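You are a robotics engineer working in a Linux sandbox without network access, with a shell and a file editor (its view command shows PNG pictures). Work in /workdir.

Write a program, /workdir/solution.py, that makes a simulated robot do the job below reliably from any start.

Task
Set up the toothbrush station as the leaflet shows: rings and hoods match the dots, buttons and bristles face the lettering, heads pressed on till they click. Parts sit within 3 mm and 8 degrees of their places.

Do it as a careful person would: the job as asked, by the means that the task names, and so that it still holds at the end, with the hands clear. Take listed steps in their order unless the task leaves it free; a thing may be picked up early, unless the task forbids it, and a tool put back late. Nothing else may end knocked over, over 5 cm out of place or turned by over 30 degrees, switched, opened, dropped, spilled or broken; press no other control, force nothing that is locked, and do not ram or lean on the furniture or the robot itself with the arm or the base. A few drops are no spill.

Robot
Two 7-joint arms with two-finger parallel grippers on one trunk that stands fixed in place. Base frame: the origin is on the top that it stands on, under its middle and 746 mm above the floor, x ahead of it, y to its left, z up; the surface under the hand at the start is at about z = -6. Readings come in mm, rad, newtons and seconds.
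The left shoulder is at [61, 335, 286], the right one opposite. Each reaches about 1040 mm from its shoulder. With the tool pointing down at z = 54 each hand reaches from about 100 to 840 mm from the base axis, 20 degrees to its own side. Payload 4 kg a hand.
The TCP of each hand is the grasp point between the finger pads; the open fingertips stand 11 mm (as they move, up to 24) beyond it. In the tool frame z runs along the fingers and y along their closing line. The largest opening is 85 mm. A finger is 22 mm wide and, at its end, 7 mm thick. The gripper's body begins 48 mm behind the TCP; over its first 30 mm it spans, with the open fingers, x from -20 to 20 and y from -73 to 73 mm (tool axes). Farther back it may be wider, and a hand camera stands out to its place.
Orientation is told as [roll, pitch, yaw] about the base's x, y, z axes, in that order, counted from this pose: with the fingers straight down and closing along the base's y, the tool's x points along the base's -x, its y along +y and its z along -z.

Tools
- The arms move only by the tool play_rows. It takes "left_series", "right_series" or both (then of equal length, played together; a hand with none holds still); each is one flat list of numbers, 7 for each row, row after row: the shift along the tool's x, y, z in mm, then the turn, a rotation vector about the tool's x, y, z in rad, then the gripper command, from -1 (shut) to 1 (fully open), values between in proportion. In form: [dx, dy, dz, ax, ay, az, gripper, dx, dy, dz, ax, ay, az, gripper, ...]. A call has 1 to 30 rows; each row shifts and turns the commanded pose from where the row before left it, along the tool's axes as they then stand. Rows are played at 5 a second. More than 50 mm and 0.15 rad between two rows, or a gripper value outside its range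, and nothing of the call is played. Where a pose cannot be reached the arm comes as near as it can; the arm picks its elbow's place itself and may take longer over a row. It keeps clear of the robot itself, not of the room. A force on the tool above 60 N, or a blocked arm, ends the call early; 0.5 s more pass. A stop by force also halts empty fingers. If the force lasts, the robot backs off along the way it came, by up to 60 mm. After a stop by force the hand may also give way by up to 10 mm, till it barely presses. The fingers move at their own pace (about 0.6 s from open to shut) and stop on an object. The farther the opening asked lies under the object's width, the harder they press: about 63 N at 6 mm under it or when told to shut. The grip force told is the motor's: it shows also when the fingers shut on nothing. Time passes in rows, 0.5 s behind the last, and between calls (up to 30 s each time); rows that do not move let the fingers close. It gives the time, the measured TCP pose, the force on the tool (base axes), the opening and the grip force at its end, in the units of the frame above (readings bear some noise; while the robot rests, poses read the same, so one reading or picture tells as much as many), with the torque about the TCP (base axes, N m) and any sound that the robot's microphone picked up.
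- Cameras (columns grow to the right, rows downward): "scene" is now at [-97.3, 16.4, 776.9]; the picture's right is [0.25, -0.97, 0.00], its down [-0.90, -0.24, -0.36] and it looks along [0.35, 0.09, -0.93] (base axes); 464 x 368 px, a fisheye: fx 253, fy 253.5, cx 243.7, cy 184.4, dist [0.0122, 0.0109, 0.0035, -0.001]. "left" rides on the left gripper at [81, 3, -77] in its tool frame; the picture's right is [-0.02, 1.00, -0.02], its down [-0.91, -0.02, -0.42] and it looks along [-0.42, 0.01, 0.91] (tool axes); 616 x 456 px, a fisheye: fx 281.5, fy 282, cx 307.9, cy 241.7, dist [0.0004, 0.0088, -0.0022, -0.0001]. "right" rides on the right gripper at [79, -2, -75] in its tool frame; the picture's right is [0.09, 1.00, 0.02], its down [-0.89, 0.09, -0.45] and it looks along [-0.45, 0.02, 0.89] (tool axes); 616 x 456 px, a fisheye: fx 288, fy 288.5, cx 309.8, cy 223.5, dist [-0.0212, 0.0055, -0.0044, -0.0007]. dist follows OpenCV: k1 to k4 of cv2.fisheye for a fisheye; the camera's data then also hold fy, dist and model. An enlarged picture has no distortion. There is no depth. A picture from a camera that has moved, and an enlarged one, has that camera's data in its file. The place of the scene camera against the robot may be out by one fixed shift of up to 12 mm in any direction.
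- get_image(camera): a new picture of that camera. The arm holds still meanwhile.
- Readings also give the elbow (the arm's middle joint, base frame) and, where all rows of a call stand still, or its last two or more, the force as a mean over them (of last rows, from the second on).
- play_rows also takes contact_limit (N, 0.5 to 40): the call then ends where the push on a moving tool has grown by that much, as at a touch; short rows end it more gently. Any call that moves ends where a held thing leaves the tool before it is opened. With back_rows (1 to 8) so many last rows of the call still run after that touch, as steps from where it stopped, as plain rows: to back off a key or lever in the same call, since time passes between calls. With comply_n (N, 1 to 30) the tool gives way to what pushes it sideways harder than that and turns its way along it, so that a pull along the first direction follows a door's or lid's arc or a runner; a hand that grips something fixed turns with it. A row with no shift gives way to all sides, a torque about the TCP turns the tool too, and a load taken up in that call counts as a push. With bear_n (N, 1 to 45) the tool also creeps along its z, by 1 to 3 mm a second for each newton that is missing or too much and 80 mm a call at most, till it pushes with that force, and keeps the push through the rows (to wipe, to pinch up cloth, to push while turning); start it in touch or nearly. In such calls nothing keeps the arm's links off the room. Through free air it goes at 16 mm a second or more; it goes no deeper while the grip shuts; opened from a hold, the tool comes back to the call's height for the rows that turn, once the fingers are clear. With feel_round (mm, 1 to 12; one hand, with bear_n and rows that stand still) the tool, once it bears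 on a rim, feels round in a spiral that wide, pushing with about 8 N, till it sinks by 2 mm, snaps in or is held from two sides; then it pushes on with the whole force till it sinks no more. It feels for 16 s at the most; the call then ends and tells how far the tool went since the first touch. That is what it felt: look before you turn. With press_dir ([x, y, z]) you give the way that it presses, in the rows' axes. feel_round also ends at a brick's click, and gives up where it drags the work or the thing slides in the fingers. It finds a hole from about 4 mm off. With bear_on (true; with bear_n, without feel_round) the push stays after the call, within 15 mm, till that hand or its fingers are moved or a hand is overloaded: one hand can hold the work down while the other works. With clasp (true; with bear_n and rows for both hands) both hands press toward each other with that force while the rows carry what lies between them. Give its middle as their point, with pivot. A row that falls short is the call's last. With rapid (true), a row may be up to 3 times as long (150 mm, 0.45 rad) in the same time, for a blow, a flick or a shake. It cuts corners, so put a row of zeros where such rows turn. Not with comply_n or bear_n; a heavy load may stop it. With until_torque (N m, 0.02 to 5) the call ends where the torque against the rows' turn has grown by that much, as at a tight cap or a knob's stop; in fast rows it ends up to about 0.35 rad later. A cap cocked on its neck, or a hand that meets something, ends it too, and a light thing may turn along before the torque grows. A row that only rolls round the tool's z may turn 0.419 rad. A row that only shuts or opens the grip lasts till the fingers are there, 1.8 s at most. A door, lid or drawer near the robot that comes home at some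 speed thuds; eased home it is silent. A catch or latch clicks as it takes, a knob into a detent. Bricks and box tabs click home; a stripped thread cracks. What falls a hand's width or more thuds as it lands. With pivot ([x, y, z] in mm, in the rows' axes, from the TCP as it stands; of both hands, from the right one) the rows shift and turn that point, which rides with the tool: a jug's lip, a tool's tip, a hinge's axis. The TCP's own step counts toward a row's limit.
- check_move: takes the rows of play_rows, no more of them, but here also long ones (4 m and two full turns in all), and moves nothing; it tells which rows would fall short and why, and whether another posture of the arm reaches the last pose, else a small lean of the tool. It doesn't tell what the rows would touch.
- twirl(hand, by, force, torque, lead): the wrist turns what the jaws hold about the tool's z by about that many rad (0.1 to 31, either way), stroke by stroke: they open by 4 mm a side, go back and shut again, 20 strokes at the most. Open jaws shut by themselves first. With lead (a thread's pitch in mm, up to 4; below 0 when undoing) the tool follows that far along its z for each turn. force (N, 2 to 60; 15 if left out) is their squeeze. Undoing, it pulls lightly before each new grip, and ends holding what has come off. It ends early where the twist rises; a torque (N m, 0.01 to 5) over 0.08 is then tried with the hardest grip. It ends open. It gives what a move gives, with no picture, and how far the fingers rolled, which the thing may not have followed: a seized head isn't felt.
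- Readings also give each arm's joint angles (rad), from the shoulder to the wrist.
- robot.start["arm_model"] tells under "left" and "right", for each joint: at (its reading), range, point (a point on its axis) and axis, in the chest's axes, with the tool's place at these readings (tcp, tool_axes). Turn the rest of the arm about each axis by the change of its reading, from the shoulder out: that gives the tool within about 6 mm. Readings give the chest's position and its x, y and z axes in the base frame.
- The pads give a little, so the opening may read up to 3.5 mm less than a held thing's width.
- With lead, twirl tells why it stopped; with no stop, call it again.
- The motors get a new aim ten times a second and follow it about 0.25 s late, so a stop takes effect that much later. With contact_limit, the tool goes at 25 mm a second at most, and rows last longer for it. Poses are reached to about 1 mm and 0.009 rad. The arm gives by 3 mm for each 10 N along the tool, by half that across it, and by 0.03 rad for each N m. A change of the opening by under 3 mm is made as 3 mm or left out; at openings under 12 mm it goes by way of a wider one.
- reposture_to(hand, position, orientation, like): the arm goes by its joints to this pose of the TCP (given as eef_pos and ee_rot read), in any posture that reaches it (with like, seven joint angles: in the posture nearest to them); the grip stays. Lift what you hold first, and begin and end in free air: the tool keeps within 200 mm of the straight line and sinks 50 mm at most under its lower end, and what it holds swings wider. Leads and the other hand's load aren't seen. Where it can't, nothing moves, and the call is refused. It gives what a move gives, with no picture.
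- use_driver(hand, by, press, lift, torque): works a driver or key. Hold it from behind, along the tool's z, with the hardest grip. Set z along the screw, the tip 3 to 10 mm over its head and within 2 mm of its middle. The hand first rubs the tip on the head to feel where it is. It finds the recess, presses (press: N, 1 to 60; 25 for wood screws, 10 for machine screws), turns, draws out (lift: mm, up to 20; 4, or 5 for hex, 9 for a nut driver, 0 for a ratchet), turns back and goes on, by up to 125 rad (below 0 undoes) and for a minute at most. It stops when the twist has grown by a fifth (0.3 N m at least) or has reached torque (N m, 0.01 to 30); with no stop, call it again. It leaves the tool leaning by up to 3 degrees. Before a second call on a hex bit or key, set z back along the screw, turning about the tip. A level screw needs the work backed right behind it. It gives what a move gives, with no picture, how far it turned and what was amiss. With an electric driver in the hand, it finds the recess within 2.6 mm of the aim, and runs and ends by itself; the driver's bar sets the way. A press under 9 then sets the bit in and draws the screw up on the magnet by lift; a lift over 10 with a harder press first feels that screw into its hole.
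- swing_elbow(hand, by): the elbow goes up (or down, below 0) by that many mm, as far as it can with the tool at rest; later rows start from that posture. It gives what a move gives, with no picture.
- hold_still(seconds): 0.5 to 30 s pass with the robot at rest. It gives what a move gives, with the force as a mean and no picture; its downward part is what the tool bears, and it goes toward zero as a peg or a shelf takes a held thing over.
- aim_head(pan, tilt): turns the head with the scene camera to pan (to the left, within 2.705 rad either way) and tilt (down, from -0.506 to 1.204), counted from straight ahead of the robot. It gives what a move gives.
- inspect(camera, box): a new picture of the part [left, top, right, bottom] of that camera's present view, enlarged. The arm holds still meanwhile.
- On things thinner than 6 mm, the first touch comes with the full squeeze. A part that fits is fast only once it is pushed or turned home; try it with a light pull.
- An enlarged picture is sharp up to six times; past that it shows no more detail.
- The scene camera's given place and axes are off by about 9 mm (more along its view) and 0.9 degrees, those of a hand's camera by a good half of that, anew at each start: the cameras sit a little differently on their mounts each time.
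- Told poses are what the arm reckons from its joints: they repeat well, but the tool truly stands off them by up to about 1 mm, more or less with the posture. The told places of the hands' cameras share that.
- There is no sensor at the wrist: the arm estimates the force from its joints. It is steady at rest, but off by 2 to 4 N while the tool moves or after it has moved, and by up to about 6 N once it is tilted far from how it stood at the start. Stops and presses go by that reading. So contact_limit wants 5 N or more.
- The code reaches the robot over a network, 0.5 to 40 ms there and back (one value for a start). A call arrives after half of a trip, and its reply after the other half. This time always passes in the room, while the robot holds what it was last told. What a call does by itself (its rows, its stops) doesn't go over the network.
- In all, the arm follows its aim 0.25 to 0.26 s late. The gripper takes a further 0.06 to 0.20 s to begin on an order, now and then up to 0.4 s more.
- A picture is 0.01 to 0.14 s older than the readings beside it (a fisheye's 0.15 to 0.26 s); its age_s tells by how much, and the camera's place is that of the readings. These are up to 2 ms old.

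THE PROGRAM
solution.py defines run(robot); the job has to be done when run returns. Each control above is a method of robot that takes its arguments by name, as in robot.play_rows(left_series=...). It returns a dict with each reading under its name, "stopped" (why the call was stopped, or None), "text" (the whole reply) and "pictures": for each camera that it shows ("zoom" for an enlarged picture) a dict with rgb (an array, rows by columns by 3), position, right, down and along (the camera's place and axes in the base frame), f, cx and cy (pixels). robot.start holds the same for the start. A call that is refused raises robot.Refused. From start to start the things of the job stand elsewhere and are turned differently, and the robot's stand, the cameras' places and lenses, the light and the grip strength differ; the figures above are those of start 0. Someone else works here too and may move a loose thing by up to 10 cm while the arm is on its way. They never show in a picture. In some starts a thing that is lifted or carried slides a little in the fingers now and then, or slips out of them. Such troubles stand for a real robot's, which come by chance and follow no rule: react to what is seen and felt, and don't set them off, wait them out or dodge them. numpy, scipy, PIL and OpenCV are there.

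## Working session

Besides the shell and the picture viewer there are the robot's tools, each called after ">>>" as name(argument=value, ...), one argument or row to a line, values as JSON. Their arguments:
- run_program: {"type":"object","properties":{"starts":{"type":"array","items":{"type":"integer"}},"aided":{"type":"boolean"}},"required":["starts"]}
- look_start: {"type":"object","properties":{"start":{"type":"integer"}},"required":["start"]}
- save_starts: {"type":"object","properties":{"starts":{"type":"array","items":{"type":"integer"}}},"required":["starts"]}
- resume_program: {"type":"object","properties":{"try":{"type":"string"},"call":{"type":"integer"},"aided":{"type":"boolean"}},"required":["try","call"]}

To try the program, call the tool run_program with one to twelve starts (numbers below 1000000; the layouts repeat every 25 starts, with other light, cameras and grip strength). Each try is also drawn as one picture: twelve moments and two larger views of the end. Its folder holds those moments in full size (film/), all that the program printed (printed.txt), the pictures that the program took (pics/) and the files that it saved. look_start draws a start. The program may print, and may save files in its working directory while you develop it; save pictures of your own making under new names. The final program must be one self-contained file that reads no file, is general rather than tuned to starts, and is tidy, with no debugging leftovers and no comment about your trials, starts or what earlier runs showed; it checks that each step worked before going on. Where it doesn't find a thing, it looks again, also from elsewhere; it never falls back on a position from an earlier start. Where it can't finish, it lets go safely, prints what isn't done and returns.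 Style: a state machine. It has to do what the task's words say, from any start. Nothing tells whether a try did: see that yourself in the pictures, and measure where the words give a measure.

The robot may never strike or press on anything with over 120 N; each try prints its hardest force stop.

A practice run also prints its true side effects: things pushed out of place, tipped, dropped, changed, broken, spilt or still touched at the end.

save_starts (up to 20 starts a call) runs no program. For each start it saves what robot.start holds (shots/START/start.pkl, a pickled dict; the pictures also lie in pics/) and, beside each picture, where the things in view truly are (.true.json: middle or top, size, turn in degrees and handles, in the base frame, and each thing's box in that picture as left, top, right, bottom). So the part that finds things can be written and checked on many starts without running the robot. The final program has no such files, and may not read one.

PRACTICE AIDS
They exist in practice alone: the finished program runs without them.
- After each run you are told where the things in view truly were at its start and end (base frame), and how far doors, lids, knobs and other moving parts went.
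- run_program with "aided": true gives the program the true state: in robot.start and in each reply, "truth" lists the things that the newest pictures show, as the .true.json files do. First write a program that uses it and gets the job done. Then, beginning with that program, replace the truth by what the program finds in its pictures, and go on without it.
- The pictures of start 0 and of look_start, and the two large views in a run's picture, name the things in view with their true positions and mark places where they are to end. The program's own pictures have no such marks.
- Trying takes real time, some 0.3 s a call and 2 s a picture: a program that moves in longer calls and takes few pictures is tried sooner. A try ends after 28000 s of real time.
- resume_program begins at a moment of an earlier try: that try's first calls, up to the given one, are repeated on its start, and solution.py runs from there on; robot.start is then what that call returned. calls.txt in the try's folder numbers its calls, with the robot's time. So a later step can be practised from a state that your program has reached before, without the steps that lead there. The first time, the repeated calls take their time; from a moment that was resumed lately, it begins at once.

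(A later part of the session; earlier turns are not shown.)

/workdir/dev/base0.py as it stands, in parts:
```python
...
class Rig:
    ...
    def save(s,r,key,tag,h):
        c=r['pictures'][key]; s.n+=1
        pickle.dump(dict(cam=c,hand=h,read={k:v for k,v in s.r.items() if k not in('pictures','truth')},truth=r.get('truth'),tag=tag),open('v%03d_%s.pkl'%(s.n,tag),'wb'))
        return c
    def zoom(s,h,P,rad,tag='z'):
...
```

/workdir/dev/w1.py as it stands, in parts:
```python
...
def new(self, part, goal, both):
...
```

View /workdir/pics/a.png

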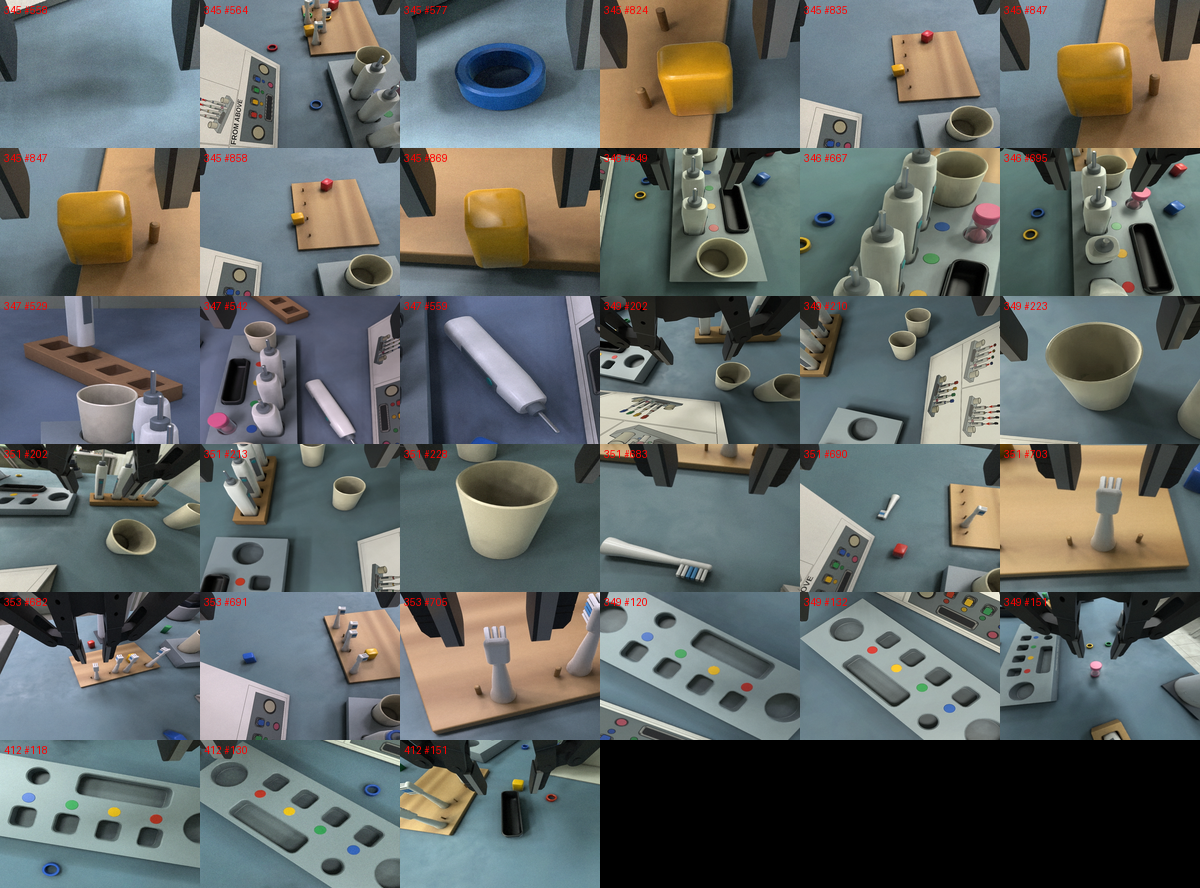

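View /workdir/pics/b.png

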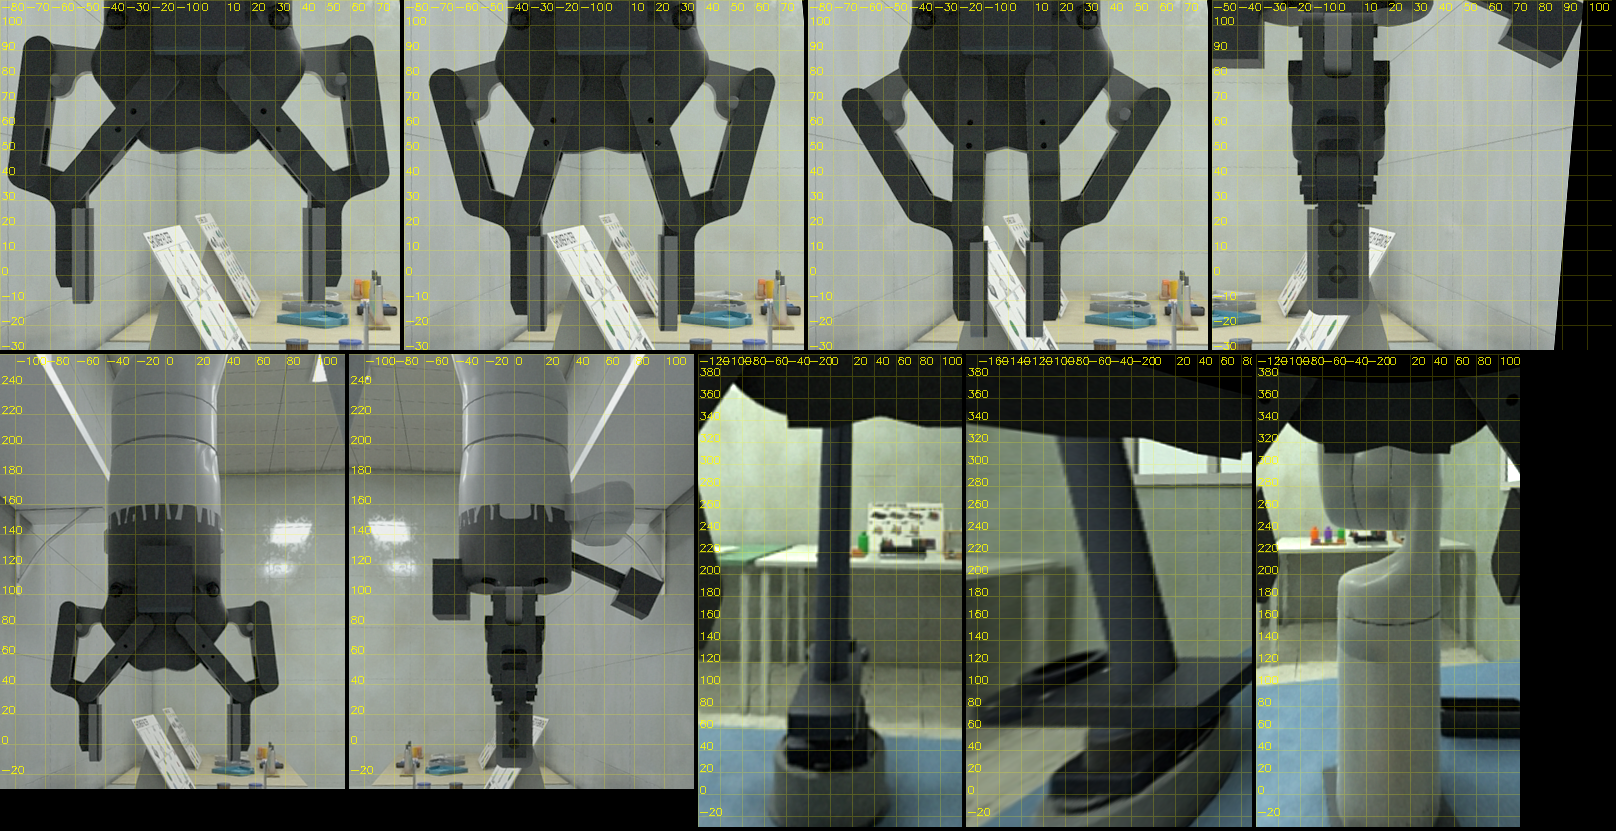

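```bash
cd /workdir && python - <<'EOF'
import glob,json
from PIL import Image, ImageDraw
import numpy as np
def nums(s): return sorted(int(f.split('/')[-1].split('_')[0]) for f in glob.glob(f'runs/086_start{s}/pics/*zoom.png'))
def pic(s,n,size):
    a=np.array(Image.open(f'runs/086_start{s}/pics/{n:03d}_zoom.png').convert('RGB')).astype(float); a=np.clip(a*220/np.percentile(a,99.5),0,255).astype('uint8')
    im=Image.fromarray(a).rotate(180).resize(size,Image.LANCZOS); ImageDraw.Draw(im).text((4,4),f'{s} #{n}',fill=(255,0,0)); return im
m=Image.new('RGB',(1200,1184))
for k,s in enumerate([343,344,345,346,347,349,351,353,412,437]):
    N=nums(s); A=[n for n in N if n+1 in N]
    m.paste(pic(s,N[N.index(A[-4])-3],(400,296)),(400*(k%3),296*(k//3)))
m.save('pics/bristles_086.png')
m=Image.new('RGB',(1200,148*7)); k=0
for s,a,b in((346,640,720),(351,660,790),(347,556,665)):
    for n in [n for n in nums(s) if a<=n<=b and n-1 not in nums(s) and not(s==346 and 660<n<690) and not (s==351 and 685<n<735)]:
        if k<42: m.paste(pic(s,n,(200,148)),(200*(k%6),148*(k//6))); k+=1
m.save('pics/episodes_086.png')
EOF
```

```text
(no output)
```

View /workdir/pics/bristles_086.png

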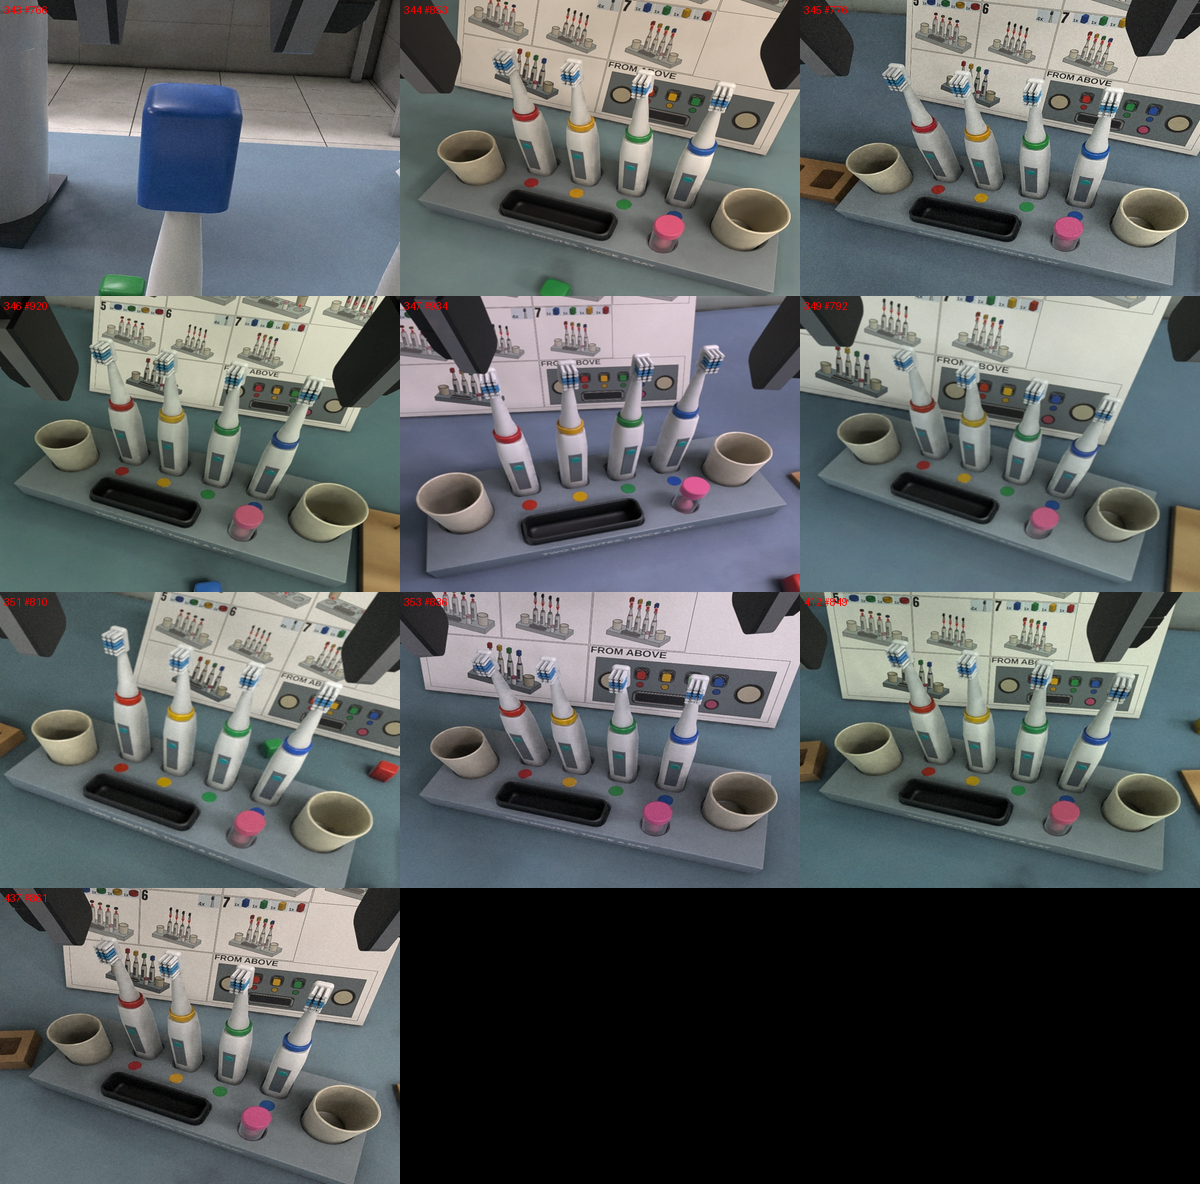

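View /workdir/pics/episodes_086.png

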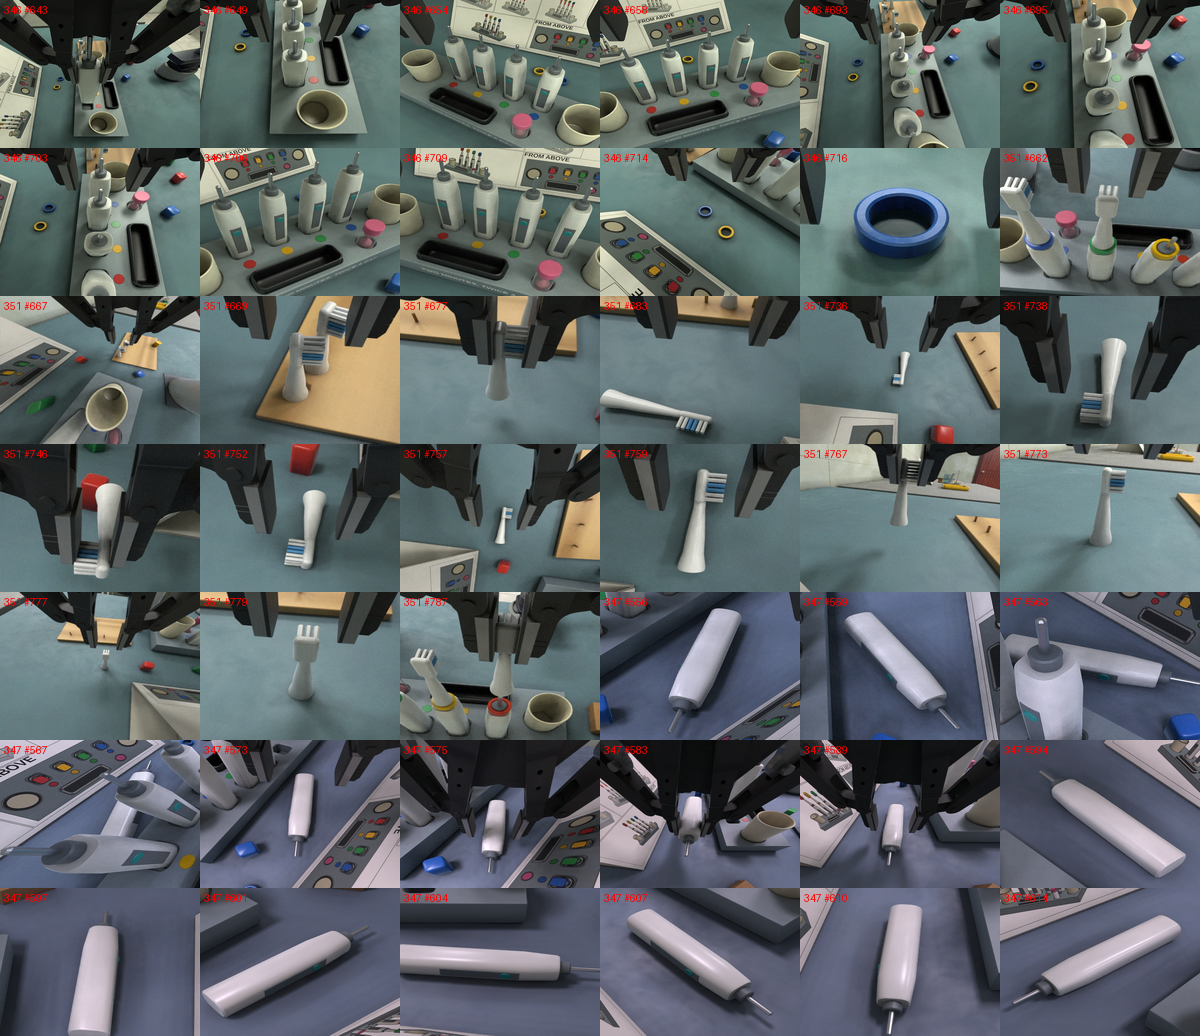

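```bash
cd /workdir && python - <<'EOF'
import glob,json
from PIL import Image, ImageDraw
import numpy as np
def nums(s): return sorted(int(f.split('/')[-1].split('_')[0]) for f in glob.glob(f'runs/086_start{s}/pics/*zoom.png'))
def pic(s,n,size):
    a=np.array(Image.open(f'runs/086_start{s}/pics/{n:03d}_zoom.png').convert('RGB')).astype(float); a=np.clip(a*220/np.percentile(a,99.5),0,255).astype('uint8')
    im=Image.fromarray(a).rotate(180).resize(size,Image.LANCZOS); ImageDraw.Draw(im).text((4,4),f'{s} #{n}',fill=(255,0,0)); return im
m=Image.new('RGB',(1200,296+111*7))
N=nums(343); A=[n for n in N if n+1 in N]
m.paste(pic(343,N[N.index(A[-5])-3],(400,296)),(0,0)); m.paste(pic(347,573,(400,296)),(400,0)); m.paste(pic(347,549,(400,296)),(800,0))
k=0
for s,c in((343,5),(347,15),(353,9)):
    N=nums(s); A=[n for n in N if n+1 in N]
    for a in A[-c:][:5 if s==353 else 99]:
        for j in(-1,2):
            if k<56: m.paste(pic(s,N[N.index(a)+j],(150,111)),(150*(k%8),296+111*(k//8))); k+=1
m.save('pics/more_086.png')
EOF
cmp solution.py runs/086_start437/solution.py && echo SAME; grep -n -i "trial\|debug\|TODO\|start [0-9]\|print(" solution.py
```

```text
SAME
2612:            print("Not in place:", ", ".join(undone) or "any part (no station seen)")
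2614:            print("The toothbrush station is set up.")
```

View /workdir/pics/more_086.png

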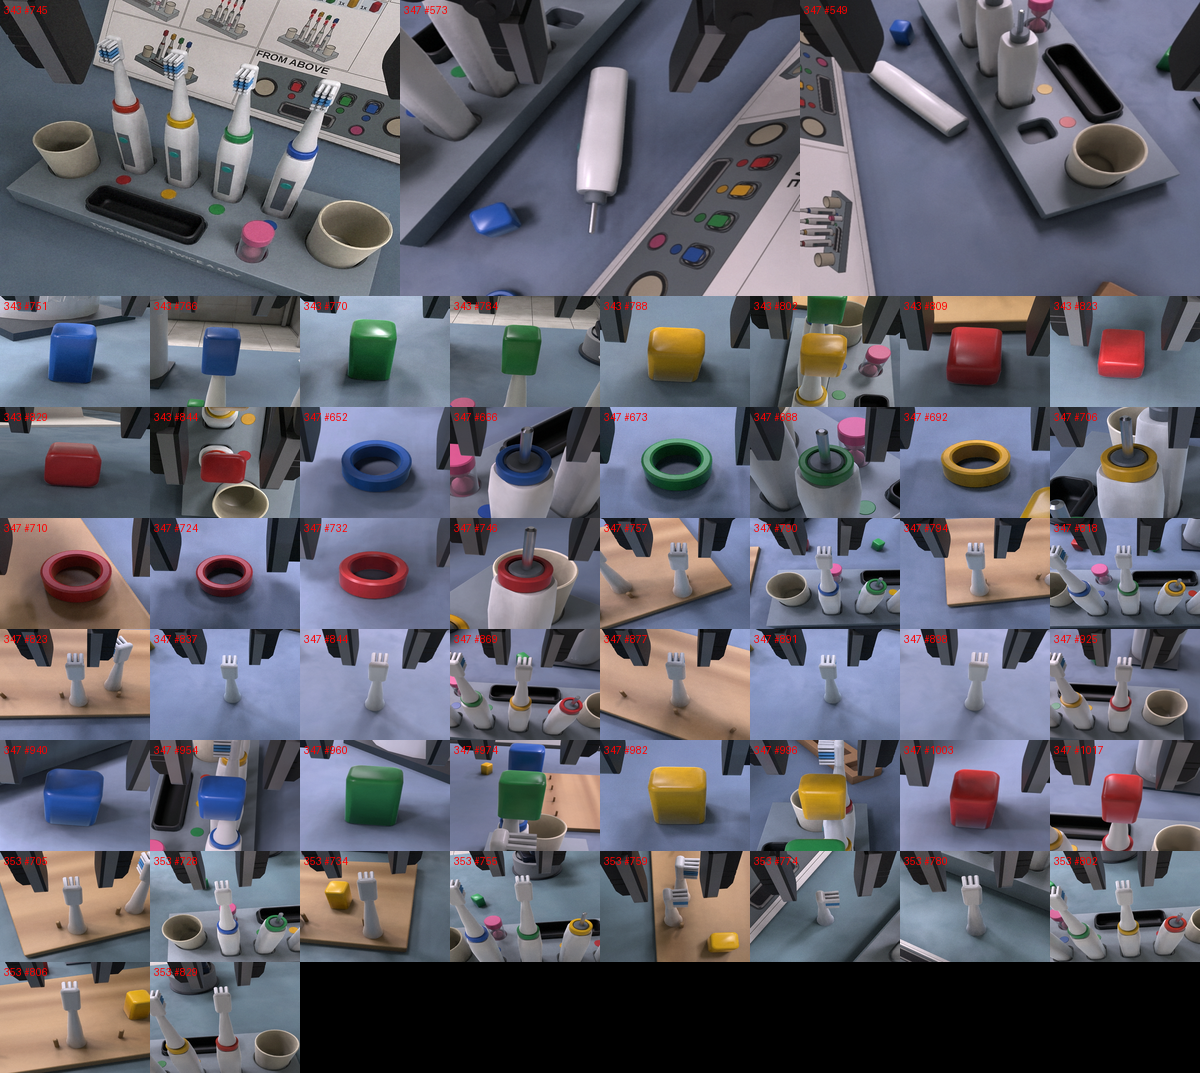

